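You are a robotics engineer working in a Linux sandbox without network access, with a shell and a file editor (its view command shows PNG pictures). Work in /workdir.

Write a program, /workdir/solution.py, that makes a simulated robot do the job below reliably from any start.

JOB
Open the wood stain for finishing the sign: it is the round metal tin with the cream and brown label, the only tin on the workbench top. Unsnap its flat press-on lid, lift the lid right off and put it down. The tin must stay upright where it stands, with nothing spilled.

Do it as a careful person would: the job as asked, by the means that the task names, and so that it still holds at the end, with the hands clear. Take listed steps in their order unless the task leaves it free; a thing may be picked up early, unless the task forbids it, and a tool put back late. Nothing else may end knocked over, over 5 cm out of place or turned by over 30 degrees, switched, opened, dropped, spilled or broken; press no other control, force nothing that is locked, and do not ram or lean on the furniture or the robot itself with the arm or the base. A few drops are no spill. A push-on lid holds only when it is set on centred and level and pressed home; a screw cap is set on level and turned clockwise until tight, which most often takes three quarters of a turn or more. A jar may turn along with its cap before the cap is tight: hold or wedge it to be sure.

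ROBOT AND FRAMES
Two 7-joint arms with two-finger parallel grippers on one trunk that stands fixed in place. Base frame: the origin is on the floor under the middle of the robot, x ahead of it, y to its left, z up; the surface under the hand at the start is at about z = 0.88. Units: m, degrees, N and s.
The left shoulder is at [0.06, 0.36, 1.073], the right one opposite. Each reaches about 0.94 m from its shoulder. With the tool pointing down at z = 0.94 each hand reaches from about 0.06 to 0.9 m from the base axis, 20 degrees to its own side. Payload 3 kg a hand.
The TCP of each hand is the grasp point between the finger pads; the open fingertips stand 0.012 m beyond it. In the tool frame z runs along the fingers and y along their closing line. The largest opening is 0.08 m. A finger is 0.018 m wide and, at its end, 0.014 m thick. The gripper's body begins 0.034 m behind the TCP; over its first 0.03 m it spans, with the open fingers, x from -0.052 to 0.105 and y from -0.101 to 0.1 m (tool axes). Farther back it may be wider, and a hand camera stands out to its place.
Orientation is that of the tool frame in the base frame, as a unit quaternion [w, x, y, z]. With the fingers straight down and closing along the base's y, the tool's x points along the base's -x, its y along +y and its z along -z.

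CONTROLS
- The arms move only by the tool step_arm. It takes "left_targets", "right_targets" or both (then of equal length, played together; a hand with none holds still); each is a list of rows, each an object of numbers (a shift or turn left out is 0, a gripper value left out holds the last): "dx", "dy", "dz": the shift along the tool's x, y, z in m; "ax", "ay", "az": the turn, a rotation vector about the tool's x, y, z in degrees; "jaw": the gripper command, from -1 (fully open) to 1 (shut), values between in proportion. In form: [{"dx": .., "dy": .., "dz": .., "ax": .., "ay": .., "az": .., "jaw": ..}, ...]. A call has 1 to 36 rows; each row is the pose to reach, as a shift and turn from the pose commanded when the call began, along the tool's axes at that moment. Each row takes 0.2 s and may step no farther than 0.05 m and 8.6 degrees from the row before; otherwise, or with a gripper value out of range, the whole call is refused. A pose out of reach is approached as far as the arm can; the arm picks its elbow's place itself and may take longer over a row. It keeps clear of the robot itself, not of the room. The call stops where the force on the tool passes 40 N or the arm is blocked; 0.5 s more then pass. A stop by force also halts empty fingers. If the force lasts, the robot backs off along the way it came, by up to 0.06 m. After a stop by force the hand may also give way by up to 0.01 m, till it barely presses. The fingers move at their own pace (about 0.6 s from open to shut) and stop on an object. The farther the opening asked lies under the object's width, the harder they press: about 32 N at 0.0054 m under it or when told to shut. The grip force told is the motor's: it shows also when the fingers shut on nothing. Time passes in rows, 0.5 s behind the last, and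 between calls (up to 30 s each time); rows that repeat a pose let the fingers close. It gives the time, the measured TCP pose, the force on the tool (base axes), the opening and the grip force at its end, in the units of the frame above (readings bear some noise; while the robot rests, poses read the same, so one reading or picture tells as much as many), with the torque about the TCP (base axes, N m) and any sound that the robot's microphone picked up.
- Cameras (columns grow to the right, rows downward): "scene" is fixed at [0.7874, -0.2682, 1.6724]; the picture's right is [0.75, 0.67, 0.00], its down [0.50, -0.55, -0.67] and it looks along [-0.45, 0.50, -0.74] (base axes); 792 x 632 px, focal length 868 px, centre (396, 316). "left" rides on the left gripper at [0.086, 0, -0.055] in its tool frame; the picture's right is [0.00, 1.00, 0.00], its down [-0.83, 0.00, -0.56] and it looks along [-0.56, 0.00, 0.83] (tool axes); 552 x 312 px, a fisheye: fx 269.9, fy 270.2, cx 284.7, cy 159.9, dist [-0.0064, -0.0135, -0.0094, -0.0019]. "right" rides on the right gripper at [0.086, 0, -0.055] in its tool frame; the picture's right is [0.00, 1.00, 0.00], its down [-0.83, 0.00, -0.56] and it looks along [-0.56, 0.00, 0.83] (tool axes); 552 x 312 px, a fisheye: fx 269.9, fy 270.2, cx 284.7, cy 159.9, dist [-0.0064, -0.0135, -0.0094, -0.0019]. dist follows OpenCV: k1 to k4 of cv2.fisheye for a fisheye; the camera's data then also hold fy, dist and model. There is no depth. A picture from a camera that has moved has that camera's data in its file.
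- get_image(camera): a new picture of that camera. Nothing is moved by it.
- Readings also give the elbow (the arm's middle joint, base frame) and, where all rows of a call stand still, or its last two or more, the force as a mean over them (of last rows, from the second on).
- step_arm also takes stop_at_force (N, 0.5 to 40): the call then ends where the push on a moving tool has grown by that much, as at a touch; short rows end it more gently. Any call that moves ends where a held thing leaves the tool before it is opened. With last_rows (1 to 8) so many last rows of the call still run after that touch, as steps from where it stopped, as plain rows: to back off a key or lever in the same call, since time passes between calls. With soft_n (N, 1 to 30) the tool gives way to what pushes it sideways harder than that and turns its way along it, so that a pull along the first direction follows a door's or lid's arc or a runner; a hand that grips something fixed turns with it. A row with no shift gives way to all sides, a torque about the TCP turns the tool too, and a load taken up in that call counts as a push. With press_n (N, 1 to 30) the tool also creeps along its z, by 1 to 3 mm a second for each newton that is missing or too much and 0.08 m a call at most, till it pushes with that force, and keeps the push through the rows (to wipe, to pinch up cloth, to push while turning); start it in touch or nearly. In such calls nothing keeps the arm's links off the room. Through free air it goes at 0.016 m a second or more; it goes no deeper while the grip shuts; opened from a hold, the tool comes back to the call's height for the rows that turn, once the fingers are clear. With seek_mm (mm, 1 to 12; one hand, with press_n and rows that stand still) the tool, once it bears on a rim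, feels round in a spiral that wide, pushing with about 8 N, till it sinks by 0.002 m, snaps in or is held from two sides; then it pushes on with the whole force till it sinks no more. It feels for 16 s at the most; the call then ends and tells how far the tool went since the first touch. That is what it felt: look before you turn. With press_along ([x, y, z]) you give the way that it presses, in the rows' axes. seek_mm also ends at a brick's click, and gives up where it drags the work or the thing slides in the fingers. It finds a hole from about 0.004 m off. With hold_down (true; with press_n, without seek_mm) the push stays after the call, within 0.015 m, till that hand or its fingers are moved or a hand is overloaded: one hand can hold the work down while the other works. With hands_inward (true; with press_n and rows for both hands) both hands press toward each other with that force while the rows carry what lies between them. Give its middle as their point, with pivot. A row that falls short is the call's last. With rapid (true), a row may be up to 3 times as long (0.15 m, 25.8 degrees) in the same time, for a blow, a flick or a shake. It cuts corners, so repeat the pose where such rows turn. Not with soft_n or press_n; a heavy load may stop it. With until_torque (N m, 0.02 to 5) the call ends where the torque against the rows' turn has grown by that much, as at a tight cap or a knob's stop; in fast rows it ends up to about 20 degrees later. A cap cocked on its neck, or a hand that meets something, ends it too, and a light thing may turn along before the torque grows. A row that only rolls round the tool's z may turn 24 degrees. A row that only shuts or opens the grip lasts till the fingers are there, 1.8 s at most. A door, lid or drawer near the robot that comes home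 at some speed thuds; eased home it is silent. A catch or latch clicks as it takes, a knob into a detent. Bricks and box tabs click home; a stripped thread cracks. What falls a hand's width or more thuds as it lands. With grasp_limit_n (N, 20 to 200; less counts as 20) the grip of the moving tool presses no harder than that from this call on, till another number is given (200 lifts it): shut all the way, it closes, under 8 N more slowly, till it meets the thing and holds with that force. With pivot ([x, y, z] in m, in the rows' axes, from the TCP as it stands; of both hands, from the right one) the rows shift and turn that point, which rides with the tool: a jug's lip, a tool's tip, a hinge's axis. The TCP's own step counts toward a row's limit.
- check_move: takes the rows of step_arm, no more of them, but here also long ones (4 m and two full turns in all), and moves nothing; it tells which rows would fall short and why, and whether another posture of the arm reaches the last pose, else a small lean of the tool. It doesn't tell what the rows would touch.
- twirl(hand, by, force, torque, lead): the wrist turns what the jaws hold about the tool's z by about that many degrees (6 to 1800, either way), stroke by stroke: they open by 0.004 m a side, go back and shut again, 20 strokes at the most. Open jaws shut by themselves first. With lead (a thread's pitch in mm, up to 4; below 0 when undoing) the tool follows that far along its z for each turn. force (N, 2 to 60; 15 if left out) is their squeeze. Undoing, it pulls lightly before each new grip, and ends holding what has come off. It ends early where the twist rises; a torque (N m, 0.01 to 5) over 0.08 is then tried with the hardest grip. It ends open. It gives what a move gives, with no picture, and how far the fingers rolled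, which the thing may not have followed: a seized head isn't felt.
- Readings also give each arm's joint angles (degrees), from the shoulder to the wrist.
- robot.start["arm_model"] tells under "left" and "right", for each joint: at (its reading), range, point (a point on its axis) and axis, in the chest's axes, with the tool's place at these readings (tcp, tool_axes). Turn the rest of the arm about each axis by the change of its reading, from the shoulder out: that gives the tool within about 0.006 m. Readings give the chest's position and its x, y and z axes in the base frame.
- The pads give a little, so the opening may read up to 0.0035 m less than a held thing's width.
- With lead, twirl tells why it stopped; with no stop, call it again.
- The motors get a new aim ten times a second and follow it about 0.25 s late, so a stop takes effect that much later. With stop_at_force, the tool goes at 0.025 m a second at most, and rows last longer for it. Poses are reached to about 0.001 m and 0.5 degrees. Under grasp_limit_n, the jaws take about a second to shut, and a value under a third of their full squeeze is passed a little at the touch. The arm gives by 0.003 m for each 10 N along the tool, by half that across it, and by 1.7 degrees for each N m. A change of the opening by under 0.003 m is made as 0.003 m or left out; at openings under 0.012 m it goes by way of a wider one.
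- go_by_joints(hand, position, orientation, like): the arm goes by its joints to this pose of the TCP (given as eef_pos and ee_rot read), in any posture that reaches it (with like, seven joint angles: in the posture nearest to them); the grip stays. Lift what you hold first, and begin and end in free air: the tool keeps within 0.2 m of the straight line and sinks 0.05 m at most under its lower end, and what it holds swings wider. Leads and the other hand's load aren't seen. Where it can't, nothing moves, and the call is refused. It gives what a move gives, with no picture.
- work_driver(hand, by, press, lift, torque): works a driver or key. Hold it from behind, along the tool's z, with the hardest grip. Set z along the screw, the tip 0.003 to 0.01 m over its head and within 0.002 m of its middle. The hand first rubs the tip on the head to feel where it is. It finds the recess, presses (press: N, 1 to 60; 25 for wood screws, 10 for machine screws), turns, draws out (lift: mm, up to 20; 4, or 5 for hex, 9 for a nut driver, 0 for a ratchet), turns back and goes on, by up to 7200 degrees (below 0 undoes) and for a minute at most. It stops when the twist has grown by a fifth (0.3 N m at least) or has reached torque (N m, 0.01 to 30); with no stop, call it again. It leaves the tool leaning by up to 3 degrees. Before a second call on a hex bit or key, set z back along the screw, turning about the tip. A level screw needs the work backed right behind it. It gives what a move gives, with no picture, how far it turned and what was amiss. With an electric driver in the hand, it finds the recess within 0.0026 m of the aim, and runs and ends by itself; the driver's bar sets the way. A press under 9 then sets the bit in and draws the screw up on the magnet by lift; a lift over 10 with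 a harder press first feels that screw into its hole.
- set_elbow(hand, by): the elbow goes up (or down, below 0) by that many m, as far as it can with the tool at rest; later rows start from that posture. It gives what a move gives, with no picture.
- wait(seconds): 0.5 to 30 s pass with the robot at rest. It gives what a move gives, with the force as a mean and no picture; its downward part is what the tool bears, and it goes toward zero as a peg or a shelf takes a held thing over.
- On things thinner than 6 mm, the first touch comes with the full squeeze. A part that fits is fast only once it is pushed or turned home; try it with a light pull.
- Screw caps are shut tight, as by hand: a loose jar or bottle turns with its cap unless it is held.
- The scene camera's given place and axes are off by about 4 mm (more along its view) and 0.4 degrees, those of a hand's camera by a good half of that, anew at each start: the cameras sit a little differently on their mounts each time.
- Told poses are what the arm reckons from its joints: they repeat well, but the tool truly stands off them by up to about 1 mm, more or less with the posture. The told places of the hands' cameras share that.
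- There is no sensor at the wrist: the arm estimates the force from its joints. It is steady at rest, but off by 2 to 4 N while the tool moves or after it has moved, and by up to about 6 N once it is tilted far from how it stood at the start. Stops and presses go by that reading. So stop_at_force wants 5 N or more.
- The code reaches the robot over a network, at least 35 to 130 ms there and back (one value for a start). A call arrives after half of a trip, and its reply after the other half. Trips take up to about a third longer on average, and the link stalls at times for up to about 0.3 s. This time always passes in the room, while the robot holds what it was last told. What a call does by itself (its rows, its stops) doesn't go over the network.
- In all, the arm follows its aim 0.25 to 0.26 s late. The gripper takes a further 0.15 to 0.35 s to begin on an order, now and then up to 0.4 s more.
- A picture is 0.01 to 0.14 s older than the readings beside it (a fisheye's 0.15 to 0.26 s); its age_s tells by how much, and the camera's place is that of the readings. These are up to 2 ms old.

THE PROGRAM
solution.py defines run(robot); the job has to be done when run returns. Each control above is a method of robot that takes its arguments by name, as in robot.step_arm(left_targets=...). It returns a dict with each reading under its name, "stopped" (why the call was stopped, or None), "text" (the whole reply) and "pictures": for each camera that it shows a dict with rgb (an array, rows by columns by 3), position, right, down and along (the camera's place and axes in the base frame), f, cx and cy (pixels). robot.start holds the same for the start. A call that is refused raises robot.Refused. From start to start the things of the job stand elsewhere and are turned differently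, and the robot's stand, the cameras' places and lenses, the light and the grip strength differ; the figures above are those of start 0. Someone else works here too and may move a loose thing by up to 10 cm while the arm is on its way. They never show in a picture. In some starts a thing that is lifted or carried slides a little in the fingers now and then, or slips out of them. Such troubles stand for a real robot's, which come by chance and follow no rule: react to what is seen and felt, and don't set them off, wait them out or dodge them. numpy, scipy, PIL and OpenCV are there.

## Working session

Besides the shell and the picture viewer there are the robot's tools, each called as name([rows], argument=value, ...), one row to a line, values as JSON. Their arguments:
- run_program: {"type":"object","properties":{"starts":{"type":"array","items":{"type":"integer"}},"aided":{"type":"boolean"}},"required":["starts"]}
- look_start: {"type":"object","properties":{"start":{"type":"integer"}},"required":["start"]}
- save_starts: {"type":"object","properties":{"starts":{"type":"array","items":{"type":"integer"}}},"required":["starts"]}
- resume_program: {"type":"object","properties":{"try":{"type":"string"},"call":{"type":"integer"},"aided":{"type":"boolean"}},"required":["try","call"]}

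Start 0 reads:
time: 0.0
left_eef_pos: [0.5192, 0.2879, 1.2338]
left_ee_rot: [0.0, 0.0, 1.0, 0.0]
left_ft_force: [0.0, 0.0, 0.0]
left_ft_torque: [0.0, 0.0, 0.0]
left_finger_gap: 0.08
left_grip_force: 0.0
left_joint angles: [3.5, -17.1, 4.6, 113.0, 1.4, 84.0, 7.7]
left_elbow: [0.0449, 0.354, 1.3991]
right_eef_pos: [0.5244, -0.2016, 1.2049]
right_ee_rot: [0.0, 0.0, 1.0, 0.0]
right_ft_force: [0.0, 0.0, 0.0]
right_ft_torque: [0.0, 0.0, 0.0]
right_finger_gap: 0.08
right_grip_force: 0.0
right_joint angles: [10.4, -13.0, 7.5, 113.2, 1.7, 79.7, 17.4]
right_elbow: [0.0669, -0.3481, 1.399]
chest position: [0.0002, -0.0001, 1.0729]
chest axes: [[1.0, 0.0, 0.0], [0.0, 1.0, 0.0], [0.0, 0.0, 1.0]]
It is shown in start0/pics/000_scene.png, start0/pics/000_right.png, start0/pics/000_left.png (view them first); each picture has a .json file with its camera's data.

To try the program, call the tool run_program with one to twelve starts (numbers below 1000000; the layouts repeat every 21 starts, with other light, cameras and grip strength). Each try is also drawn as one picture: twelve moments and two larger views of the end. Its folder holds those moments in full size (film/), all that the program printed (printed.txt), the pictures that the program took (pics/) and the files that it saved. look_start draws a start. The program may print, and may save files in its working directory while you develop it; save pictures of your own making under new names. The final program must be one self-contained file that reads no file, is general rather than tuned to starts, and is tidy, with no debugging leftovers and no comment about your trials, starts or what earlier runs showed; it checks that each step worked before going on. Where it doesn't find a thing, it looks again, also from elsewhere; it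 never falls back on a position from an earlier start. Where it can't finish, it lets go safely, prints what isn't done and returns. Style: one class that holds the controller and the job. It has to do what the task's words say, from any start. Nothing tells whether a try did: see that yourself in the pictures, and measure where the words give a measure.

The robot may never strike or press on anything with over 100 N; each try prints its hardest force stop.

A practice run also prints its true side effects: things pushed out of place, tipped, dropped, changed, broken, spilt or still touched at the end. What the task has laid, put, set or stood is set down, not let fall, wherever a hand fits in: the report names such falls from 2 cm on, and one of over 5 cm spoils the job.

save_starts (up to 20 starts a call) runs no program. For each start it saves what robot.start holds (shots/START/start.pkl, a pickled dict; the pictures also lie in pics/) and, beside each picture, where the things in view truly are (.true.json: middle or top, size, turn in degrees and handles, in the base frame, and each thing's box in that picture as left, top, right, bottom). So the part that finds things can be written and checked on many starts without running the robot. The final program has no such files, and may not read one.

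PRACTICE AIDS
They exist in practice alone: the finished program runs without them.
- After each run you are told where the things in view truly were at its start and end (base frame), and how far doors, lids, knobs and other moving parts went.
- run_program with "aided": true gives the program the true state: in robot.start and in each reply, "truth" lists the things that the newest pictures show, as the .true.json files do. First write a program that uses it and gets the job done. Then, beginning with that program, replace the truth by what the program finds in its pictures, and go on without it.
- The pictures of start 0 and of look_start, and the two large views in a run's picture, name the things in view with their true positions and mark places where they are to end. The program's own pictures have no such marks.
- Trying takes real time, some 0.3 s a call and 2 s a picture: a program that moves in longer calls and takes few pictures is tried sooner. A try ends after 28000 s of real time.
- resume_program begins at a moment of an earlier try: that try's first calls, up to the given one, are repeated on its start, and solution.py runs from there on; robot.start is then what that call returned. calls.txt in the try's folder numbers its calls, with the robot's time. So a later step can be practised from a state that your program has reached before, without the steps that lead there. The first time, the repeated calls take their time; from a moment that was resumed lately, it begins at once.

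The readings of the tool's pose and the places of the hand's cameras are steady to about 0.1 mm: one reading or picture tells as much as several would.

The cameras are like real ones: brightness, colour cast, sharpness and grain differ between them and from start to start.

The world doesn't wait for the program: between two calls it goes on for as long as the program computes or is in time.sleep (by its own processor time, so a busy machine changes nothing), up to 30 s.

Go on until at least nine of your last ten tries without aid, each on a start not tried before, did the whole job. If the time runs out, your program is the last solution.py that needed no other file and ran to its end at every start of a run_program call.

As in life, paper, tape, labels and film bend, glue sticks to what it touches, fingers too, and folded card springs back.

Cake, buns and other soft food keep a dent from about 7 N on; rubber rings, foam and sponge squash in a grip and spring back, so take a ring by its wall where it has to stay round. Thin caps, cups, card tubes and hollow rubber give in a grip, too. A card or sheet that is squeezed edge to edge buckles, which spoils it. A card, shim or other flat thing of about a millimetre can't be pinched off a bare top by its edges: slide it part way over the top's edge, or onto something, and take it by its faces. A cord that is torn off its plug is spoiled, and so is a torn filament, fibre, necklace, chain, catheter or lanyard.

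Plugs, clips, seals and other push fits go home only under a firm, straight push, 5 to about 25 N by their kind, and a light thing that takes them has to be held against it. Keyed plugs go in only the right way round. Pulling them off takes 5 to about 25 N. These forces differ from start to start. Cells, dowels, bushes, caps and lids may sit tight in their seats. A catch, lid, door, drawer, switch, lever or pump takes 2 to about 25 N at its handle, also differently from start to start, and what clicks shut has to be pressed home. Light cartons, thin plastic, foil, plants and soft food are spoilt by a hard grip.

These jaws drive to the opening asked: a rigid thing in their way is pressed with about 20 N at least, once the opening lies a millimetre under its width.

```bash
cd /workdir; ls -laR . | head -50; cat start0/pics/*.json
```

```text
.:
total 16
drwxr-xr-x  4 agent agent 4096 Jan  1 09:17 .
drwxr-xr-x 22 root  root  4096 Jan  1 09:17 ..
drwxr-xr-x  2 agent agent 4096 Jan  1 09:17 pics
drwxr-xr-x  3 agent agent 4096 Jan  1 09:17 start0

./pics:
total 8
drwxr-xr-x 2 agent agent 4096 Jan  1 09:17 .
drwxr-xr-x 4 agent agent 4096 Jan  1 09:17 ..

./start0:
total 12
drwxr-xr-x 3 agent agent 4096 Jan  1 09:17 .
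drwxr-xr-x 4 agent agent 4096 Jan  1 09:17 ..
drwxr-xr-x 2 agent agent 4096 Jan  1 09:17 pics

./start0/pics:
total 1280
drwxr-xr-x 2 agent agent   4096 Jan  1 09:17 .
drwxr-xr-x 3 agent agent   4096 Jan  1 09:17 ..
-rw-r--r-- 1 agent agent    276 Jan  1  1970 000_left.json
-rw-r--r-- 1 agent agent 219801 Jan  1  1970 000_left.png
-rw-r--r-- 1 agent agent    272 Jan  1  1970 000_right.json
-rw-r--r-- 1 agent agent 235809 Jan  1  1970 000_right.png
-rw-r--r-- 1 agent agent    197 Jan  1  1970 000_scene.json
-rw-r--r-- 1 agent agent 828293 Jan  1  1970 000_scene.png
{"position": [0.4336, 0.2876, 1.2888], "right": [0.0008, 1.0, -0.0004], "down": [0.8273, -0.0005, 0.5618], "along": [0.5618, -0.0008, -0.8273], "f": 269.9, "cx": 284.7, "cy": 159.9, "fy": 270.2, "dist": [-0.0064, -0.0135, -0.0094, -0.0019], "model": "fisheye", "age_s": 0.226}{"position": [0.4385, -0.2013, 1.2586], "right": [0.0005, 1.0, 0.0004], "down": [0.8272, -0.0006, 0.5619], "along": [0.5619, -0.0, -0.8272], "f": 269.9, "cx": 284.7, "cy": 159.9, "fy": 270.2, "dist": [-0.0064, -0.0135, -0.0094, -0.0019], "model": "fisheye", "age_s": 0.22}{"position": [0.7874, -0.2682, 1.6724], "right": [0.7451, 0.667, 0.0], "down": [0.4963, -0.5544, -0.6681], "along": [-0.4456, 0.4977, -0.7441], "f": 868.2, "cx": 396.0, "cy": 316.0, "age_s": 0.084}
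```

View /workdir/start0/pics/000_scene.png

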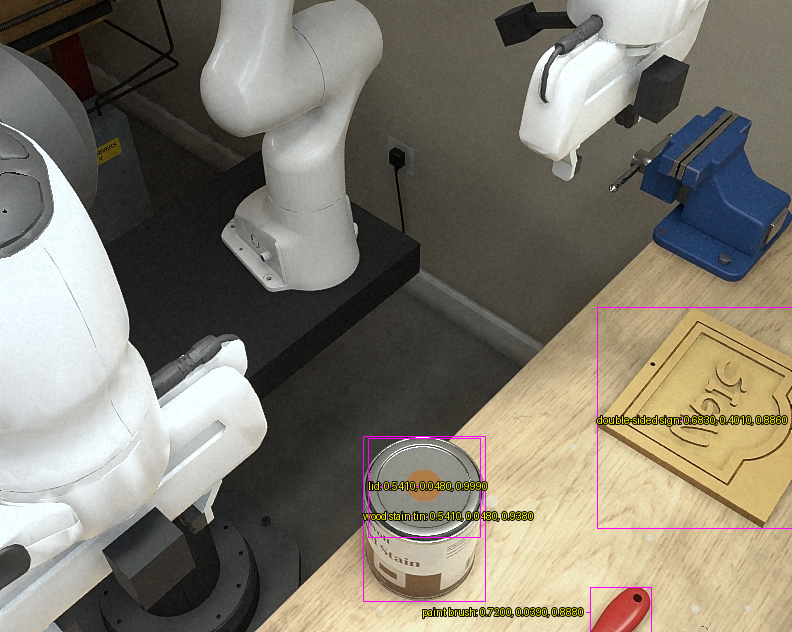

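View /workdir/start0/pics/000_right.png

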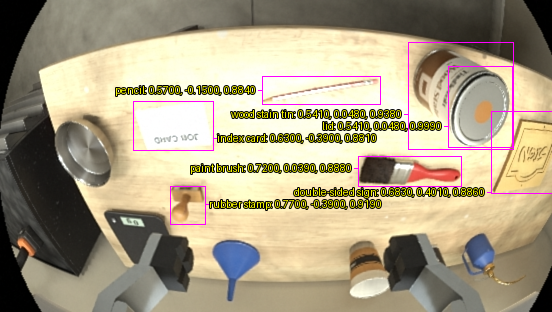

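View /workdir/start0/pics/000_left.png

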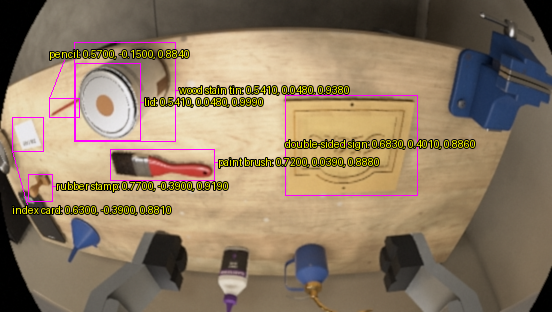

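save_starts(starts=[0,1,2,3,4,5,6,7,8,9,10,11,12,13,14,15,16,17,18,19])

```text
shots/0: start.pkl, pics/000_scene.true.json, pics/000_right.true.json, pics/000_left.true.json
shots/1: start.pkl, pics/000_scene.true.json, pics/000_right.true.json, pics/000_left.true.json
shots/2: start.pkl, pics/000_scene.true.json, pics/000_right.true.json, pics/000_left.true.json
shots/3: start.pkl, pics/000_scene.true.json, pics/000_right.true.json, pics/000_left.true.json
shots/4: start.pkl, pics/000_scene.true.json, pics/000_right.true.json, pics/000_left.true.json
shots/5: start.pkl, pics/000_scene.true.json, pics/000_right.true.json, pics/000_left.true.json
shots/6: start.pkl, pics/000_scene.true.json, pics/000_right.true.json, pics/000_left.true.json
shots/7: start.pkl, pics/000_scene.true.json, pics/000_right.true.json, pics/000_left.true.json
shots/8: start.pkl, pics/000_scene.true.json, pics/000_right.true.json, pics/000_left.true.json
shots/9: start.pkl, pics/000_scene.true.json, pics/000_right.true.json, pics/000_left.true.json
shots/10: start.pkl, pics/000_scene.true.json, pics/000_right.true.json, pics/000_left.true.json
shots/11: start.pkl, pics/000_scene.true.json, pics/000_right.true.json, pics/000_left.true.json
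shots/12: start.pkl, pics/000_scene.true.json, pics/000_right.true.json, pics/000_left.true.json
shots/13: start.pkl, pics/000_scene.true.json, pics/000_right.true.json, pics/000_left.true.json
shots/14: start.pkl, pics/000_scene.true.json, pics/000_right.true.json, pics/000_left.true.json
shots/15: start.pkl, pics/000_scene.true.json, pics/000_right.true.json, pics/000_left.true.json
shots/16: start.pkl, pics/000_scene.true.json, pics/000_right.true.json, pics/000_left.true.json
shots/17: start.pkl, pics/000_scene.true.json, pics/000_right.true.json, pics/000_left.true.json
shots/18: start.pkl, pics/000_scene.true.json, pics/000_right.true.json, pics/000_left.true.json
shots/19: start.pkl, pics/000_scene.true.json, pics/000_right.true.json, pics/000_left.true.json
```

```bash
cd /workdir; ls -R shots | head -40; ls pics | head; nproc; free -g; python3 -c "import cv2,scipy,numpy;print(cv2.__version__,scipy.__version__,numpy.__version__)"
```

```text
shots:
0
1
10
11
12
13
14
15
16
17
18
19
2
3
4
5
6
7
8
9

shots/0:
pics
start.pkl

shots/0/pics:
000_left.json
000_left.png
000_left.true.json
000_right.json
000_right.png
000_right.true.json
000_scene.json
000_scene.png
000_scene.true.json

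shots/1:
pics
start.pkl
2
               total        used        free      shared  buff/cache   available
Mem:               3           0           3           0           0           3
Swap:              0           0           0
4.12.0 1.16.1 2.3.5
```

```bash
cd /workdir; cat shots/0/pics/000_scene.true.json; echo; cat shots/0/pics/000_right.true.json; echo; python3 -c "
import pickle
s=pickle.load(open('shots/0/start.pkl','rb'))
for k,v in s.items():
    if k=='pictures':
        for c,p in v.items(): print(c,{a:(b if a!='rgb' else b.shape) for a,b in p.items()})
    else: print(k,repr(v))
"
```

```text
{"time_s": 0.0, "things": [{"name": "wood stain tin", "centre": [0.541, 0.048, 0.938], "size": [0.106, 0.106, 0.117], "yaw": -9.0, "tilt": 0, "foot_top_z": [0.88, 0.997], "box": [363, 436, 485, 601]}, {"name": "lid", "centre": [0.541, 0.048, 0.999], "size": [0.105, 0.105, 0.004], "yaw": -9.0, "tilt": 0, "foot_top_z": [0.998, 1.001], "box": [368, 438, 480, 537]}, {"name": "pencil", "centre": [0.57, -0.15, 0.884], "size": [0.172, 0.008, 0.008], "yaw": -78.0, "tilt": 0, "foot_top_z": [0.88, 0.888]}, {"name": "index card", "centre": [0.63, -0.39, 0.881], "size": [0.127, 0.076, 0.002], "yaw": -86.0, "tilt": 0, "foot_top_z": [0.88, 0.882]}, {"name": "double-sided sign", "centre": [0.683, 0.401, 0.886], "size": [0.221, 0.192, 0.012], "yaw": -88.0, "tilt": 0, "foot_top_z": [0.88, 0.892], "box": [597, 307, 792, 528]}, {"name": "rubber stamp", "centre": [0.77, -0.39, 0.919], "size": [0.062, 0.032, 0.078], "yaw": -90.0, "tilt": 0, "foot_top_z": [0.88, 0.958], "handles": [[0.77, -0.39, 0.941]]}, {"name": "paint brush", "centre": [0.72, 0.039, 0.888], "size": [0.22, 0.051, 0.017], "yaw": -95.0, "tilt": 0, "foot_top_z": [0.88, 0.897], "handles": [[0.726, 0.103, 0.888]], "box":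 [590, 587, 651, 632]}]}
{"time_s": 0.0, "things": [{"name": "wood stain tin", "centre": [0.541, 0.048, 0.938], "size": [0.106, 0.106, 0.117], "yaw": -9.0, "tilt": 0, "foot_top_z": [0.88, 0.997], "box": [408, 42, 513, 149]}, {"name": "lid", "centre": [0.541, 0.048, 0.999], "size": [0.105, 0.105, 0.004], "yaw": -9.0, "tilt": 0, "foot_top_z": [0.998, 1.001], "box": [448, 66, 512, 147]}, {"name": "pencil", "centre": [0.57, -0.15, 0.884], "size": [0.172, 0.008, 0.008], "yaw": -78.0, "tilt": 0, "foot_top_z": [0.88, 0.888], "box": [262, 76, 380, 104]}, {"name": "index card", "centre": [0.63, -0.39, 0.881], "size": [0.127, 0.076, 0.002], "yaw": -86.0, "tilt": 0, "foot_top_z": [0.88, 0.882], "box": [133, 101, 213, 150]}, {"name": "double-sided sign", "centre": [0.683, 0.401, 0.886], "size": [0.221, 0.192, 0.012], "yaw": -88.0, "tilt": 0, "foot_top_z": [0.88, 0.892], "box": [491, 111, 562, 193]}, {"name": "rubber stamp", "centre": [0.77, -0.39, 0.919], "size": [0.062, 0.032, 0.078], "yaw": -90.0, "tilt": 0, "foot_top_z": [0.88, 0.958], "handles": [[0.77, -0.39, 0.941]], "box": [170, 186, 205, 224]}, {"name": "paint brush", "centre": [0.72, 0.039, 0.888], "size": [0.22, 0.051, 0.017], "yaw": -95.0, "tilt": 0, "foot_top_z": [0.88, 0.897], "handles": [[0.726, 0.103, 0.888]], "box": [358, 156, 461, 186]}]}
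stopped None
text 'time: 0.0\nleft_eef_pos: [0.5192, 0.2879, 1.2338]\nleft_ee_rot: [0.0, 0.0, 1.0, 0.0]\nleft_ft_force: [0.0, 0.0, 0.0]\nleft_ft_torque: [0.0, 0.0, 0.0]\nleft_finger_gap: 0.08\nleft_grip_force: 0.0\nleft_joint angles: [3.5, -17.1, 4.6, 113.0, 1.4, 84.0, 7.7]\nleft_elbow: [0.0449, 0.354, 1.3991]\nright_eef_pos: [0.5244, -0.2016, 1.2049]\nright_ee_rot: [0.0, 0.0, 1.0, 0.0]\nright_ft_force: [0.0, 0.0, 0.0]\nright_ft_torque: [0.0, 0.0, 0.0]\nright_finger_gap: 0.08\nright_grip_force: 0.0\nright_joint angles: [10.4, -13.0, 7.5, 113.2, 1.7, 79.7, 17.4]\nright_elbow: [0.0669, -0.3481, 1.399]\nchest position: [0.0002, -0.0001, 1.0729]\nchest axes: [[1.0, 0.0, 0.0], [0.0, 1.0, 0.0], [0.0, 0.0, 1.0]]'
time 0.0
left_eef_pos [0.5192, 0.2879, 1.2338]
left_ee_rot [0.0, 0.0, 1.0, 0.0]
left_ft_force [0.0, 0.0, 0.0]
left_ft_torque [0.0, 0.0, 0.0]
left_finger_gap 0.08
left_grip_force 0.0
left_joint angles [3.5, -17.1, 4.6, 113.0, 1.4, 84.0, 7.7]
left_elbow [0.0449, 0.354, 1.3991]
right_eef_pos [0.5244, -0.2016, 1.2049]
right_ee_rot [0.0, 0.0, 1.0, 0.0]
right_ft_force [0.0, 0.0, 0.0]
right_ft_torque [0.0, 0.0, 0.0]
right_finger_gap 0.08
right_grip_force 0.0
right_joint angles [10.4, -13.0, 7.5, 113.2, 1.7, 79.7, 17.4]
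right_elbow [0.0669, -0.3481, 1.399]
chest position [0.0002, -0.0001, 1.0729]
chest axes [[1.0, 0.0, 0.0], [0.0, 1.0, 0.0], [0.0, 0.0, 1.0]]
scene {'position': array([ 0.7874, -0.2682,  1.6724]), 'right': array([0.7451, 0.667 , 0.    ]), 'down': array([ 0.4963, -0.5544, -0.6681]), 'along': array([-0.4456,  0.4977, -0.7441]), 'f': 868.2, 'cx': 396.0, 'cy': 316.0, 'age_s': 0.084, 'rgb': (632, 792, 3)}
right {'position': array([ 0.4385, -0.2013,  1.2586]), 'right': array([5.e-04, 1.e+00, 4.e-04]), 'down': array([ 8.272e-01, -6.000e-04,  5.619e-01]), 'along': array([ 0.5619, -0.    , -0.8272]), 'f': 269.9, 'cx': 284.7, 'cy': 159.9, 'fy': 270.2, 'dist': array([-0.0064, -0.0135, -0.0094, -0.0019]), 'model': 'fisheye', 'age_s': 0.22, 'rgb': (312, 552, 3)}
left {'position': array([0.4336, 0.2876, 1.2888]), 'right': array([ 8.e-04,  1.e+00, -4.e-04]), 'down': array([ 8.273e-01, -5.000e-04,  5.618e-01]), 'along': array([ 5.618e-01, -8.000e-04, -8.273e-01]), 'f': 269.9, 'cx': 284.7, 'cy': 159.9, 'fy': 270.2, 'dist': array([-0.0064, -0.0135, -0.0094, -0.0019]), 'model': 'fisheye', 'age_s': 0.226, 'rgb': (312, 552, 3)}
arm_model {'left': {'at': [3.5, -17.07, 4.57, 113.05, 1.39, 84.01, 7.71], 'range': [[-164.0, 164.0], [-99.0, 99.0], [-164.0, 164.0], [6.0, 174.0], [-164.0, 164.0], [-33.0, 179.0], [-209.0, 119.0]], 'point': [[0.06, 0.36, 0.0], [0.06, 0.36, 0.0], [-0.0326, 0.3657, 0.3021], [0.0455, 0.3543, 0.3262], [0.4322, 0.2998, 0.3679], [0.4322, 0.2998, 0.3679], [0.5193, 0.2879, 0.2609]], 'axis': [[0.0, 0.0, -1.0], [0.0611, 0.9981, 0.0], [0.293, -0.0179, -0.9559], [0.137, 0.9903, 0.0234], [-0.9854, 0.1338, 0.105], [0.1345, 0.9909, -0.0007], [0.0006, 0.0007, 1.0]], 'slides': [False, False, False, False, False, False, False], 'tcp': [0.5193, 0.2879, 0.1609], 'tool_axes': [[-1.0, 0.0002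, 0.0006], [0.0002, 1.0, -0.0007], [-0.0006, -0.0007, -1.0]]}, 'right': {'at': [10.39, -12.99, 7.53, 113.17, 1.72, 79.74, 17.42], 'range': [[-164.0, 164.0], [-99.0, 99.0], [-164.0, 164.0], [6.0, 174.0], [-164.0, 164.0], [-33.0, 179.0], [-209.0, 119.0]], 'point': [[0.06, -0.36, 0.0], [0.06, -0.36, 0.0], [-0.0098, -0.3728, 0.3079], [0.0666, -0.3478, 0.3263], [0.4404, -0.2279, 0.3388], [0.4404, -0.2279, 0.3388], [0.5243, -0.2015, 0.2318]], 'axis': [[0.0, 0.0, 1.0], [-0.1804, 0.9836, 0.0], [-0.221, -0.0405, 0.9744], [-0.3044, 0.9521, -0.0295], [0.9388, 0.2947, -0.1786], [-0.2995, 0.9541, 0.0], [-0.0005, -0.0001, -1.0]], 'slides': [False, False, False, False, False, False, False], 'tcp': [0.5243, -0.2016, 0.1318], 'tool_axes': [[-1.0, -0.0002, 0.0005], [-0.0002, 1.0, -0.0001], [-0.0005, -0.0001, -1.0]]}}
```

```bash
cd /workdir; python3 -c "
import json,pickle
for i in range(20):
    d={}
    for c in ['scene','left','right']:
        t=json.load(open(f'shots/{i}/pics/000_{c}.true.json'))
        t=t if isinstance(t,list) else t.get('things',t)
        for o in t: d[o['name']]=o
    s=pickle.load(open(f'shots/{i}/start.pkl','rb'))
    print(i,s['left_eef_pos'],s['right_eef_pos'], s['pictures']['scene']['position'])
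    for k,o in d.items(): print('   ',{a:b for a,b in o.items() if a!='box'})
" | cut -c1-220 | head -150
```

```text
0 [0.5192, 0.2879, 1.2338] [0.5244, -0.2016, 1.2049] [ 0.7874 -0.2682  1.6724]
    {'name': 'wood stain tin', 'centre': [0.541, 0.048, 0.938], 'size': [0.106, 0.106, 0.117], 'yaw': -9.0, 'tilt': 0, 'foot_top_z': [0.88, 0.997]}
    {'name': 'lid', 'centre': [0.541, 0.048, 0.999], 'size': [0.105, 0.105, 0.004], 'yaw': -9.0, 'tilt': 0, 'foot_top_z': [0.998, 1.001]}
    {'name': 'pencil', 'centre': [0.57, -0.15, 0.884], 'size': [0.172, 0.008, 0.008], 'yaw': -78.0, 'tilt': 0, 'foot_top_z': [0.88, 0.888]}
    {'name': 'index card', 'centre': [0.63, -0.39, 0.881], 'size': [0.127, 0.076, 0.002], 'yaw': -86.0, 'tilt': 0, 'foot_top_z': [0.88, 0.882]}
    {'name': 'double-sided sign', 'centre': [0.683, 0.401, 0.886], 'size': [0.221, 0.192, 0.012], 'yaw': -88.0, 'tilt': 0, 'foot_top_z': [0.88, 0.892]}
    {'name': 'rubber stamp', 'centre': [0.77, -0.39, 0.919], 'size': [0.062, 0.032, 0.078], 'yaw': -90.0, 'tilt': 0, 'foot_top_z': [0.88, 0.958], 'handles': [[0.77, -0.39, 0.941]]}
    {'name': 'paint brush', 'centre': [0.72, 0.039, 0.888], 'size': [0.22, 0.051, 0.017], 'yaw': -95.0, 'tilt': 0, 'foot_top_z': [0.88, 0.897], 'handles': [[0.726, 0.103, 0.888]]}
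1 [0.5832, 0.1594, 1.1798] [0.561, -0.34, 1.1437] [ 0.8056 -0.5647  1.5438]
    {'name': 'wood stain tin', 'centre': [0.527, -0.036, 0.938], 'size': [0.106, 0.106, 0.117], 'yaw': 175.0, 'tilt': 0, 'foot_top_z': [0.88, 0.997]}
    {'name': 'lid', 'centre': [0.527, -0.036, 0.999], 'size': [0.105, 0.105, 0.004], 'yaw': 175.0, 'tilt': 0, 'foot_top_z': [0.998, 1.001]}
    {'name': 'index card', 'centre': [0.63, -0.44, 0.881], 'size': [0.127, 0.076, 0.002], 'yaw': -86.0, 'tilt': 0, 'foot_top_z': [0.88, 0.882]}
    {'name': 'pencil', 'centre': [0.57, -0.2, 0.884], 'size': [0.172, 0.008, 0.008], 'yaw': -78.0, 'tilt': 0, 'foot_top_z': [0.88, 0.888]}
    {'name': 'rubber stamp', 'centre': [0.77, -0.44, 0.919], 'size': [0.062, 0.032, 0.078], 'yaw': -90.0, 'tilt': 0, 'foot_top_z': [0.88, 0.958], 'handles': [[0.77, -0.44, 0.941]]}
    {'name': 'double-sided sign', 'centre': [0.683, 0.315, 0.886], 'size': [0.221, 0.192, 0.012], 'yaw': -88.0, 'tilt': 0, 'foot_top_z': [0.88, 0.892]}
    {'name': 'paint brush', 'centre': [0.72, -0.047, 0.888], 'size': [0.22, 0.051, 0.017], 'yaw': -95.0, 'tilt': 0, 'foot_top_z': [0.88, 0.897], 'handles': [[0.726, 0.017, 0.888]]}
    {'name': 'steel parts dish', 'centre': [0.66, -0.64, 0.901], 'size': [0.15, 0.146, 0.042], 'yaw': 0.0, 'tilt': 0, 'foot_top_z': [0.88, 0.922]}
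    {'name': 'stirring rod', 'centre': [0.8, -0.047, 0.883], 'size': [0.25, 0.007, 0.007], 'yaw': -85.0, 'tilt': 0, 'foot_top_z': [0.88, 0.887]}
2 [0.5077, 0.3412, 1.1332] [0.5601, -0.1278, 1.2338] [ 0.3867 -0.5459  1.4599]
    {'name': 'wood stain tin', 'centre': [0.527, 0.08, 0.938], 'size': [0.106, 0.106, 0.117], 'yaw': 99.0, 'tilt': 0, 'foot_top_z': [0.88, 0.997]}
    {'name': 'lid', 'centre': [0.527, 0.08, 0.999], 'size': [0.105, 0.105, 0.004], 'yaw': 99.0, 'tilt': 0, 'foot_top_z': [0.998, 1.001]}
    {'name': 'double-sided sign', 'centre': [0.683, 0.277, 0.886], 'size': [0.221, 0.192, 0.012], 'yaw': -88.0, 'tilt': 0, 'foot_top_z': [0.88, 0.892]}
    {'name': 'vice jaw', 'centre': [0.485, 0.62, 0.95], 'moves': 'slides', 'axis': [-1.0, 0.0, 0.0], 'now': -0.0, 'shut_open': [0.0, 0.08]}
    {'name': 'pencil', 'centre': [0.57, -0.2, 0.884], 'size': [0.172, 0.008, 0.008], 'yaw': -78.0, 'tilt': 0, 'foot_top_z': [0.88, 0.888]}
    {'name': 'vice screw bar', 'centre': [0.41, 0.62, 0.926], 'handles': [[0.408, 0.62, 0.926]], 'moves': 'turns', 'axis': [-1.0, 0.0, 0.0], 'pivot': [0.426, 0.62, 0.926], 'now': -0.0, 'shut_open': [0.0, 200.0]}
    {'name': 'paint brush', 'centre': [0.72, -0.085, 0.888], 'size': [0.22, 0.051, 0.017], 'yaw': -95.0, 'tilt': 0, 'foot_top_z': [0.88, 0.897], 'handles': [[0.726, -0.021, 0.888]]}
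    {'name': 'stirring rod', 'centre': [0.8, -0.085, 0.883], 'size': [0.25, 0.007, 0.007], 'yaw': -85.0, 'tilt': 0, 'foot_top_z': [0.88, 0.887]}
3 [0.5823, 0.1941, 1.1616] [0.5202, -0.2768, 1.202] [0.893  0.4897 1.9447]
    {'name': 'wood stain tin', 'centre': [0.65, -0.057, 0.938], 'size': [0.106, 0.106, 0.117], 'yaw': 0.0, 'tilt': 0, 'foot_top_z': [0.88, 0.997]}
    {'name': 'double-sided sign', 'centre': [0.683, 0.145, 0.886], 'size': [0.221, 0.192, 0.012], 'yaw': -88.0, 'tilt': 0, 'foot_top_z': [0.88, 0.892]}
    {'name': 'lid', 'centre': [0.65, -0.057, 0.999], 'size': [0.105, 0.105, 0.004], 'yaw': 0.0, 'tilt': 0, 'foot_top_z': [0.998, 1.001]}
    {'name': 'pencil', 'centre': [0.57, -0.25, 0.884], 'size': [0.172, 0.008, 0.008], 'yaw': -78.0, 'tilt': 0, 'foot_top_z': [0.88, 0.888]}
    {'name': 'paint brush', 'centre': [0.72, -0.217, 0.888], 'size': [0.22, 0.051, 0.017], 'yaw': -95.0, 'tilt': 0, 'foot_top_z': [0.88, 0.897], 'handles': [[0.726, -0.153, 0.888]]}
    {'name': 'index card', 'centre': [0.63, -0.49, 0.881], 'size': [0.127, 0.076, 0.002], 'yaw': -86.0, 'tilt': 0, 'foot_top_z': [0.88, 0.882]}
    {'name': 'stirring rod', 'centre': [0.8, -0.217, 0.883], 'size': [0.25, 0.007, 0.007], 'yaw': -85.0, 'tilt': 0, 'foot_top_z': [0.88, 0.887]}
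    {'name': 'rubber stamp', 'centre': [0.77, -0.49, 0.919], 'size': [0.062, 0.032, 0.078], 'yaw': -90.0, 'tilt': 0, 'foot_top_z': [0.88, 0.958], 'handles': [[0.77, -0.49, 0.941]]}
    {'name': 'vice jaw', 'centre': [0.485, 0.57, 0.95], 'moves': 'slides', 'axis': [-1.0, 0.0, 0.0], 'now': -0.0, 'shut_open': [0.0, 0.08]}
4 [0.6252, 0.1706, 1.1664] [0.6071, -0.2864, 1.1383] [0.2421 0.4995 1.4501]
    {'name': 'wood stain tin', 'centre': [0.599, -0.029, 0.938], 'size': [0.106, 0.106, 0.117], 'yaw': -36.0, 'tilt': 0, 'foot_top_z': [0.88, 0.997]}
    {'name': 'lid', 'centre': [0.599, -0.029, 0.999], 'size': [0.105, 0.105, 0.004], 'yaw': -36.0, 'tilt': 0, 'foot_top_z': [0.998, 1.001]}
    {'name': 'pencil', 'centre': [0.57, -0.2, 0.884], 'size': [0.172, 0.008, 0.008], 'yaw': -78.0, 'tilt': 0, 'foot_top_z': [0.88, 0.888]}
    {'name': 'index card', 'centre': [0.63, -0.44, 0.881], 'size': [0.127, 0.076, 0.002], 'yaw': -86.0, 'tilt': 0, 'foot_top_z': [0.88, 0.882]}
    {'name': 'double-sided sign', 'centre': [0.761, 0.222, 0.886], 'size': [0.221, 0.192, 0.012], 'yaw': -88.0, 'tilt': 0, 'foot_top_z': [0.88, 0.892]}
    {'name': 'rubber stamp', 'centre': [0.77, -0.44, 0.919], 'size': [0.062, 0.032, 0.078], 'yaw': -90.0, 'tilt': 0, 'foot_top_z': [0.88, 0.958], 'handles': [[0.77, -0.44, 0.941]]}
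    {'name': 'paint brush', 'centre': [0.798, -0.14, 0.888], 'size': [0.22, 0.051, 0.017], 'yaw': -95.0, 'tilt': 0, 'foot_top_z': [0.88, 0.897], 'handles': [[0.804, -0.076, 0.888]]}
    {'name': 'right workbench drawer', 'centre': [0.667, -0.329, 0.759], 'handles': [[0.496, -0.329, 0.778]], 'moves': 'slides', 'axis': [-1.0, 0.0, 0.0], 'now': 0.0, 'shut_open': [0.0, 0.385]}
    {'name': 'stirring rod', 'centre': [0.878, -0.14, 0.883], 'size': [0.25, 0.007, 0.007], 'yaw': -85.0, 'tilt': 0, 'foot_top_z': [0.88, 0.887]}
    {'name': 'glue bottle', 'centre': [0.98, 0.12, 0.967], 'size': [0.066, 0.042, 0.175], 'yaw': -90.0, 'tilt': 0, 'foot_top_z': [0.88, 1.055]}
    {'name': 'steel parts dish', 'centre': [0.66, -0.64, 0.901], 'size': [0.15, 0.146, 0.042], 'yaw': 0.0, 'tilt': 0, 'foot_top_z': [0.88, 0.922]}
    {'name': 'funnel', 'centre': [0.98, -0.37, 0.942], 'size': [0.135, 0.115, 0.125], 'yaw': 0.0, 'tilt': 0, 'foot_top_z': [0.88, 1.005]}
5 [0.5436, 0.3289, 1.1349] [0.6239, -0.1268, 1.2121] [ 0.9022 -0.3077  1.5593]
    {'name': 'wood stain tin', 'centre': [0.626, 0.063, 0.938], 'size': [0.106, 0.106, 0.117], 'yaw': 75.0, 'tilt': 0, 'foot_top_z': [0.88, 0.997]}
    {'name': 'lid', 'centre': [0.626, 0.063, 0.999], 'size': [0.105, 0.105, 0.004], 'yaw': 75.0, 'tilt': 0, 'foot_top_z': [0.998, 1.001]}
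    {'name': 'double-sided sign', 'centre': [0.738, 0.272, 0.886], 'size': [0.221, 0.192, 0.012], 'yaw': -88.0, 'tilt': 0, 'foot_top_z': [0.88, 0.892]}
    {'name': 'pencil', 'centre': [0.57, -0.15, 0.884], 'size': [0.172, 0.008, 0.008], 'yaw': -78.0, 'tilt': 0, 'foot_top_z': [0.88, 0.888]}
    {'name': 'paint brush', 'centre': [0.775, -0.09, 0.888], 'size': [0.22, 0.051, 0.017], 'yaw': -95.0, 'tilt': 0, 'foot_top_z': [0.88, 0.897], 'handles': [[0.781, -0.026, 0.888]]}
    {'name': 'vice jaw', 'centre': [0.485, 0.67, 0.95], 'moves': 'slides', 'axis': [-1.0, 0.0, 0.0], 'now': -0.0, 'shut_open': [0.0, 0.08]}
    {'name': 'stirring rod', 'centre': [0.855, -0.09, 0.883], 'size': [0.25, 0.007, 0.007], 'yaw': -85.0, 'tilt': 0, 'foot_top_z': [0.88, 0.887]}
    {'name': 'vice screw bar', 'centre': [0.41, 0.67, 0.926], 'handles': [[0.408, 0.67, 0.926]], 'moves': 'turns', 'axis': [-1.0, 0.0, 0.0], 'pivot': [0.426, 0.67, 0.926], 'now': -0.0, 'shut_open': [0.0, 200.0]}
    {'name': 'index card', 'centre': [0.63, -0.39, 0.881], 'size': [0.127, 0.076, 0.002], 'yaw': -86.0, 'tilt': 0, 'foot_top_z': [0.88, 0.882]}
    {'name': 'rubber stamp', 'centre': [0.77, -0.39, 0.919], 'size': [0.062, 0.032, 0.078], 'yaw': -90.0, 'tilt': 0, 'foot_top_z': [0.88, 0.958], 'handles': [[0.77, -0.39, 0.941]]}
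6 [0.5346, 0.2197, 1.216] [0.486, -0.2047, 1.1926] [ 0.7302 -0.3346  1.6478]
    {'name': 'wood stain tin', 'centre': [0.554, 0.023, 0.938], 'size': [0.106, 0.106, 0.117], 'yaw': -38.0, 'tilt': 0, 'foot_top_z': [0.88, 0.997]}
    {'name': 'lid', 'centre': [0.554, 0.023, 0.999], 'size': [0.105, 0.105, 0.004], 'yaw': -38.0, 'tilt': 0, 'foot_top_z': [0.998, 1.001]}
    {'name': 'pencil', 'centre': [0.57, -0.2, 0.884], 'size': [0.172, 0.008, 0.008], 'yaw': -78.0, 'tilt': 0, 'foot_top_z': [0.88, 0.888]}
    {'name': 'double-sided sign', 'centre': [0.683, 0.289, 0.886], 'size': [0.221, 0.192, 0.012], 'yaw': -88.0, 'tilt': 0, 'foot_top_z': [0.88, 0.892]}
    {'name': 'paint brush', 'centre': [0.72, -0.073, 0.888], 'size': [0.22, 0.051, 0.017], 'yaw': -95.0, 'tilt': 0, 'foot_top_z': [0.88, 0.897], 'handles': [[0.726, -0.009, 0.888]]}
    {'name': 'index card', 'centre': [0.63, -0.44, 0.881], 'size': [0.127, 0.076, 0.002], 'yaw': -86.0, 'tilt': 0, 'foot_top_z': [0.88, 0.882]}
7 [0.6036, 0.1621, 1.1477] [0.4583, -0.3289, 1.1945] [ 0.6873 -0.5228  1.6611]
    {'name': 'wood stain tin', 'centre': [0.65, -0.083, 0.938], 'size': [0.106, 0.106, 0.117], 'yaw': 0.0, 'tilt': 0, 'foot_top_z': [0.88, 0.997]}
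    {'name': 'double-sided sign', 'centre': [0.683, 0.119, 0.886], 'size': [0.221, 0.192, 0.012], 'yaw': -88.0, 'tilt': 0, 'foot_top_z': [0.88, 0.892]}
    {'name': 'lid', 'centre': [0.65, -0.083, 0.999], 'size': [0.105, 0.105, 0.004], 'yaw': 0.0, 'tilt': 0, 'foot_top_z': [0.998, 1.001]}
    {'name': 'pencil', 'centre': [0.57, -0.25, 0.884], 'size': [0.172, 0.008, 0.008], 'yaw': -78.0, 'tilt': 0, 'foot_top_z': [0.88, 0.888]}
    {'name': 'index card', 'centre': [0.63, -0.49, 0.881], 'size': [0.127, 0.076, 0.002], 'yaw': -86.0, 'tilt': 0, 'foot_top_z': [0.88, 0.882]}
    {'name': 'paint brush', 'centre': [0.72, -0.243, 0.888], 'size': [0.22, 0.051, 0.017], 'yaw': -95.0, 'tilt': 0, 'foot_top_z': [0.88, 0.897], 'handles': [[0.726, -0.179, 0.888]]}
    {'name': 'left workbench drawer', 'centre': [0.667, 0.279, 0.759], 'handles': [[0.496, 0.279, 0.778]], 'moves': 'slides', 'axis': [-1.0, 0.0, 0.0], 'now': 0.0, 'shut_open': [0.0, 0.385]}
    {'name': 'glue bottle', 'centre': [0.98, 0.07, 0.967], 'size': [0.066, 0.042, 0.175], 'yaw': -90.0, 'tilt': 0, 'foot_top_z': [0.88, 1.055]}
    {'name': 'oil can', 'centre': [0.98, 0.28, 0.973], 'size': [0.186, 0.078, 0.186], 'yaw': -80.0, 'tilt': 0, 'foot_top_z': [0.88, 1.066], 'handles': [[0.996, 0.19, 0.94]]}
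8 [0.598, 0.2161, 1.1983] [0.6538, -0.1939, 1.2315] [0.8567 0.2857 1.6807]
    {'name': 'wood stain tin', 'centre': [0.6, 0.007, 0.938], 'size': [0.106, 0.106, 0.117], 'yaw': 8.0, 'tilt': 0, 'foot_top_z': [0.88, 0.997]}
    {'name': 'lid', 'centre': [0.6, 0.007, 0.999], 'size': [0.105, 0.105, 0.004], 'yaw': 8.0, 'tilt': 0, 'foot_top_z': [0.998, 1.001]}
    {'name': 'double-sided sign', 'centre': [0.683, 0.301, 0.886], 'size': [0.221, 0.192, 0.012], 'yaw': -88.0, 'tilt': 0, 'foot_top_z': [0.88, 0.892]}
    {'name': 'pencil', 'centre': [0.57, -0.2, 0.884], 'size': [0.172, 0.008, 0.008], 'yaw': -78.0, 'tilt': 0, 'foot_top_z': [0.88, 0.888]}
    {'name': 'paint brush', 'centre': [0.72, -0.061, 0.888], 'size': [0.22, 0.051, 0.017], 'yaw': -95.0, 'tilt': 0, 'foot_top_z': [0.88, 0.897], 'handles': [[0.726, 0.003, 0.888]]}
    {'name': 'stirring rod', 'centre': [0.8, -0.061, 0.883], 'size': [0.25, 0.007, 0.007], 'yaw': -85.0, 'tilt': 0, 'foot_top_z': [0.88, 0.887]}
    {'name': 'rubber stamp', 'centre': [0.77, -0.44, 0.919], 'size': [0.062, 0.032, 0.078], 'yaw': -90.0, 'tilt': 0, 'foot_top_z': [0.88, 0.958], 'handles': [[0.77, -0.44, 0.941]]}
    {'name': 'paper cup', 'centre': [0.95, -0.121, 0.936], 'size': [0.09, 0.088, 0.112], 'yaw': 0.0, 'tilt': 0, 'foot_top_z': [0.88, 0.992]}
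    {'name': 'index card', 'centre': [0.63, -0.44, 0.881], 'size': [0.127, 0.076, 0.002], 'yaw': -86.0, 'tilt': 0, 'foot_top_z': [0.88, 0.882]}
9 [0.5014, 0.3215, 1.2295] [0.6599, -0.1519, 1.1844] [0.7388 0.4661 1.6921]
    {'name': 'wood stain tin', 'centre': [0.586, 0.084, 0.938], 'size': [0.106, 0.106, 0.117], 'yaw': 123.0, 'tilt': 0, 'foot_top_z': [0.88, 0.997]}
    {'name': 'lid', 'centre': [0.586, 0.084, 0.999], 'size': [0.105, 0.105, 0.004], 'yaw': 123.0, 'tilt': 0, 'foot_top_z': [0.998, 1.001]}
    {'name': 'paint brush', 'centre': [0.72, -0.077, 0.888], 'size': [0.22, 0.051, 0.017], 'yaw': -95.0, 'tilt': 0, 'foot_top_z': [0.88, 0.897], 'handles': [[0.726, -0.013, 0.888]]}
    {'name': 'pencil', 'centre': [0.57, -0.25, 0.884], 'size': [0.172, 0.008, 0.008], 'yaw': -78.0, 'tilt': 0, 'foot_top_z': [0.88, 0.888]}
    {'name': 'stirring rod', 'centre': [0.8, -0.077, 0.883], 'size': [0.25, 0.007, 0.007], 'yaw': -85.0, 'tilt': 0, 'foot_top_z': [0.88, 0.887]}
    {'name': 'vice jaw', 'centre': [0.485, 0.57, 0.95], 'moves': 'slides', 'axis': [-1.0, 0.0, 0.0], 'now': -0.0, 'shut_open': [0.0, 0.08]}
    {'name': 'paper cup', 'centre': [0.95, -0.137, 0.936], 'size': [0.09, 0.088, 0.112], 'yaw': 0.0, 'tilt': 0, 'foot_top_z': [0.88, 0.992]}
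    {'name': 'double-sided sign', 'centre': [0.683, 0.285, 0.886], 'size': [0.221, 0.192, 0.012], 'yaw': -88.0, 'tilt': 0, 'foot_top_z': [0.88, 0.892]}
    {'name': 'vice screw bar', 'centre': [0.41, 0.57, 0.926], 'handles': [[0.408, 0.57, 0.926]], 'moves': 'turns', 'axis': [-1.0, 0.0, 0.0], 'pivot': [0.426, 0.57, 0.926], 'now': -0.0, 'shut_open': [0.0, 200.0]}
10 [0.5244, 0.1138, 1.2254] [0.4962, -0.3097, 1.1398] [ 0.8577 -0.5519  1.494 ]
    {'name': 'wood stain tin', 'centre': [0.601, -0.077, 0.938], 'size': [0.106, 0.106, 0.117], 'yaw': -168.0, 'tilt': 0, 'foot_top_z': [0.88, 0.997]}
    {'name': 'pencil', 'centre': [0.62, -0.25, 0.884], 'size': [0.172, 0.008, 0.008], 'yaw': -78.0, 'tilt': 0, 'foot_top_z': [0.88, 0.888]}
    {'name': 'lid', 'centre': [0.601, -0.077, 0.999], 'size': [0.105, 0.105, 0.004], 'yaw': -168.0, 'tilt': 0, 'foot_top_z': [0.998, 1.001]}
    {'name': 'index card', 'centre': [0.68, -0.49, 0.881], 'size': [0.127, 0.076, 0.002], 'yaw': -86.0, 'tilt': 0, 'foot_top_z': [0.88, 0.882]}
    {'name': 'rubber stamp', 'centre': [0.82, -0.49, 0.919], 'size': [0.062, 0.032, 0.078], 'yaw': -90.0, 'tilt': 0, 'foot_top_z': [0.88, 0.958], 'handles': [[0.82, -0.49, 0.941]]}
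    {'name': 'paint brush', 'centre': [0.77, -0.018, 0.888], 'size': [0.22, 0.051, 0.017], 'yaw': -95.0, 'tilt': 0, 'foot_top_z': [0.88, 0.897], 'handles': [[0.776, 0.046, 0.888]]}
    {'name': 'right workbench drawer', 'centre': [0.717, -0.379, 0.759], 'handles': [[0.546, -0.379, 0.778]], 'moves': 'slides', 'axis': [-1.0, 0.0, 0.0], 'now': 0.0, 'shut_open': [0.0, 0.385]}
11 [0.651, 0.248, 1.1866] [0.6486, -0.221, 1.2321] [ 0.8915 -0.2776  1.6808]
    {'name': 'wood stain tin', 'centre': [0.645, 0.016, 0.938], 'size': [0.106, 0.106, 0.117], 'yaw': -163.0, 'tilt': 0, 'foot_top_z': [0.88, 0.997]}
    {'name': 'lid', 'centre': [0.645, 0.016, 0.999], 'size': [0.105, 0.105, 0.004], 'yaw': -163.0, 'tilt': 0, 'foot_top_z': [0.998, 1.001]}
    {'name': 'double-sided sign', 'centre': [0.825, 0.222, 0.886], 'size': [0.221, 0.192, 0.012], 'yaw': -88.0, 'tilt': 0, 'foot_top_z': [0.88, 0.892]}
    {'name': 'pencil', 'centre': [0.62, -0.2, 0.884], 'size': [0.172, 0.008, 0.008], 'yaw': -78.0, 'tilt': 0, 'foot_top_z': [0.88, 0.888]}
    {'name': 'paint brush', 'centre': [0.862, -0.14, 0.888], 'size': [0.22, 0.051, 0.017], 'yaw': -95.0, 'tilt': 0, 'foot_top_z': [0.88, 0.897], 'handles': [[0.868, -0.076, 0.888]]}
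    {'name': 'index card', 'centre': [0.68, -0.44, 0.881], 'size': [0.127, 0.076, 0.002], 'yaw': -86.0, 'tilt': 0, 'foot_top_z': [0.88, 0.882]}
    {'name': 'rubber stamp', 'centre': [0.82, -0.44, 0.919], 'size': [0.062, 0.032, 0.078], 'yaw': -90.0, 'tilt': 0, 'foot_top_z': [0.88, 0.958], 'handles': [[0.82, -0.44, 0.941]]}
12 [0.6166, 0.2479, 1.1646] [0.5068, -0.2593, 1.1517] [0.7891 0.4083 1.6299]
    {'name': 'wood stain tin', 'centre': [0.609, -0.032, 0.938], 'size': [0.106, 0.106, 0.117], 'yaw': 178.0, 'tilt': 0, 'foot_top_z': [0.88, 0.997]}
    {'name': 'pencil', 'centre': [0.57, -0.2, 0.884], 'size': [0.172, 0.008, 0.008], 'yaw': -78.0, 'tilt': 0, 'foot_top_z': [0.88, 0.888]}
    {'name': 'lid', 'centre': [0.609, -0.032, 0.999], 'size': [0.105, 0.105, 0.004], 'yaw': 178.0, 'tilt': 0, 'foot_top_z': [0.998, 1.001]}
    {'name': 'double-sided sign', 'centre': [0.683, 0.171, 0.886], 'size': [0.221, 0.192, 0.012], 'yaw': -88.0, 'tilt': 0, 'foot_top_z': [0.88, 0.892]}
    {'name': 'paint brush', 'centre': [0.72, -0.191, 0.888], 'size': [0.22, 0.051, 0.017], 'yaw': -95.0, 'tilt': 0, 'foot_top_z': [0.88, 0.897], 'handles': [[0.726, -0.127, 0.888]]}
    {'name': 'index card', 'centre': [0.63, -0.44, 0.881], 'size': [0.127, 0.076, 0.002], 'yaw': -86.0, 'tilt': 0, 'foot_top_z': [0.88, 0.882]}
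    {'name': 'rubber stamp', 'centre': [0.77, -0.44, 0.919], 'size': [0.062, 0.032, 0.078], 'yaw': -90.0, 'tilt': 0, 'foot_top_z': [0.88, 0.958], 'handles': [[0.77, -0.44, 0.941]]}
    {'name': 'stirring rod', 'centre': [0.8, -0.191, 0.883], 'size': [0.25, 0.007, 0.007], 'yaw': -85.0, 'tilt': 0, 'foot_top_z': [0.88, 0.887]}
    {'name': 'oil can', 'centre': [0.98, 0.33, 0.973], 'size': [0.186, 0.078, 0.186], 'yaw': -80.0, 'tilt': 0, 'foot_top_z': [0.88, 1.066], 'handles': [[0.996, 0.24, 0.94]]}
    {'name': 'glue bottle', 'centre': [0.98, 0.12, 0.967], 'size': [0.066, 0.042, 0.175], 'yaw': -90.0, 'tilt': 0, 'foot_top_z': [0.88, 1.055]}
    {'name': 'vice jaw', 'centre': [0.485, 0.62, 0.95], 'moves': 'slides', 'axis': [-1.0, 0.0, 0.0], 'now': -0.0, 'shut_open': [0.0, 0.08]}
13 [0.5427, 0.2785, 1.199] [0.5953, -0.2769, 1.2235] [0.7807 0.4669 1.638 ]
    {'name': 'wood stain tin', 'centre': [0.595, -0.003, 0.938], 'size': [0.106, 0.106, 0.117], 'yaw': -4.0, 'tilt': 0, 'foot_top_z': [0.88, 0.997]}
    {'name': 'double-sided sign', 'centre': [0.683, 0.313, 0.886], 'size': [0.221, 0.192, 0.012], 'yaw': -88.0, 'tilt': 0, 'foot_top_z': [0.88, 0.892]}
    {'name': 'lid', 'centre': [0.595, -0.003, 0.999], 'size': [0.105, 0.105, 0.004], 'yaw': -4.0, 'tilt': 0, 'foot_top_z': [0.998, 1.001]}
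    {'name': 'pencil', 'centre': [0.57, -0.2, 0.884], 'size': [0.172, 0.008, 0.008], 'yaw': -78.0, 'tilt': 0, 'foot_top_z': [0.88, 0.888]}
    {'name': 'index card', 'centre': [0.63, -0.44, 0.881], 'size': [0.127, 0.076, 0.002], 'yaw': -86.0, 'tilt': 0, 'foot_top_z': [0.88, 0.882]}
    {'name': 'rubber stamp', 'centre': [0.77, -0.44, 0.919], 'size': [0.062, 0.032, 0.078], 'yaw': -90.0, 'tilt': 0, 'foot_top_z': [0.88, 0.958], 'handles': [[0.77, -0.44, 0.941]]}
    {'name': 'paint brush', 'centre': [0.72, -0.049, 0.888], 'size': [0.22, 0.051, 0.017], 'yaw': -95.0, 'tilt': 0, 'foot_top_z': [0.88, 0.897], 'handles': [[0.726, 0.015, 0.888]]}
    {'name': 'vice jaw', 'centre': [0.485, 0.62, 0.95], 'moves': 'slides', 'axis': [-1.0, 0.0, 0.0], 'now': -0.0, 'shut_open': [0.0, 0.08]}
14 [0.5276, 0.3116, 1.1298] [0.6143, -0.2031, 1.2107] [ 0.8881 -0.2257  1.6868]
    {'name': 'wood stain tin', 'centre': [0.643, 0.032, 0.938], 'size': [0.106, 0.106, 0.117], 'yaw': -175.0, 'tilt': 0, 'foot_top_z': [0.88, 0.997]}
    {'name': 'lid', 'centre': [0.643, 0.032, 0.999], 'size': [0.105, 0.105, 0.004], 'yaw': -175.0, 'tilt': 0, 'foot_top_z': [0.998, 1.001]}
    {'name': 'double-sided sign', 'centre': [0.733, 0.276, 0.886], 'size': [0.221, 0.192, 0.012], 'yaw': -88.0, 'tilt': 0, 'foot_top_z': [0.88, 0.892]}
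    {'name': 'pencil', 'centre': [0.62, -0.2, 0.884], 'size': [0.172, 0.008, 0.008], 'yaw': -78.0, 'tilt': 0, 'foot_top_z': [0.88, 0.888]}
    {'name': 'vice jaw', 'centre': [0.535, 0.62, 0.95], 'moves': 'slides', 'axis': [-1.0, 0.0, 0.0], 'now': -0.0, 'shut_open': [0.0, 0.08]}
    {'name': 'paint brush', 'centre': [0.77, -0.086, 0.888], 'size': [0.22, 0.051, 0.017], 'yaw': -95.0, 'tilt': 0, 'foot_top_z': [0.88, 0.897], 'handles': [[0.776, -0.022, 0.888]]}
    {'name': 'vice screw bar', 'centre': [0.46, 0.62, 0.926], 'handles': [[0.458, 0.62, 0.926]], 'moves': 'turns', 'axis': [-1.0, 0.0, 0.0], 'pivot': [0.476, 0.62, 0.926], 'now': -0.0, 'shut_open': [0.0, 200.0]}
    {'name': 'index card', 'centre': [0.68, -0.44, 0.881], 'size': [0.127, 0.076, 0.002], 'yaw': -86.0, 'tilt': 0, 'foot_top_z': [0.88, 0.882]}
    {'name': 'left workbench drawer', 'centre': [0.717, 0.329, 0.759], 'handles': [[0.546, 0.329, 0.778]], 'moves': 'slides', 'axis': [-1.0, 0.0, 0.0], 'now': 0.0, 'shut_open': [0.0, 0.385]}
    {'name': 'stirring rod', 'centre': [0.85, -0.086, 0.883], 'size': [0.25, 0.007, 0.007], 'yaw': -85.0, 'tilt': 0, 'foot_top_z': [0.88, 0.887]}
    {'name': 'rubber stamp', 'centre': [0.82, -0.44, 0.919], 'size': [0.062, 0.032, 0.078], 'yaw': -90.0, 'tilt': 0, 'foot_top_z': [0.88, 0.958], 'handles': [[0.82, -0.44, 0.941]]}
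15 [0.4928, 0.2746, 1.2198] [0.6486, -0.1913, 1.2053] [ 0.94   -0.4237  1.4808]
    {'name': 'wood stain tin', 'centre': [0.606, 0.077, 0.938], 'size': [0.106, 0.106, 0.117], 'yaw': 72.0, 'tilt': 0, 'foot_top_z': [0.88, 0.997]}
    {'name': 'lid', 'centre': [0.606, 0.077, 0.999], 'size': [0.105, 0.105, 0.004], 'yaw': 72.0, 'tilt': 0, 'foot_top_z': [0.998, 1.001]}
```

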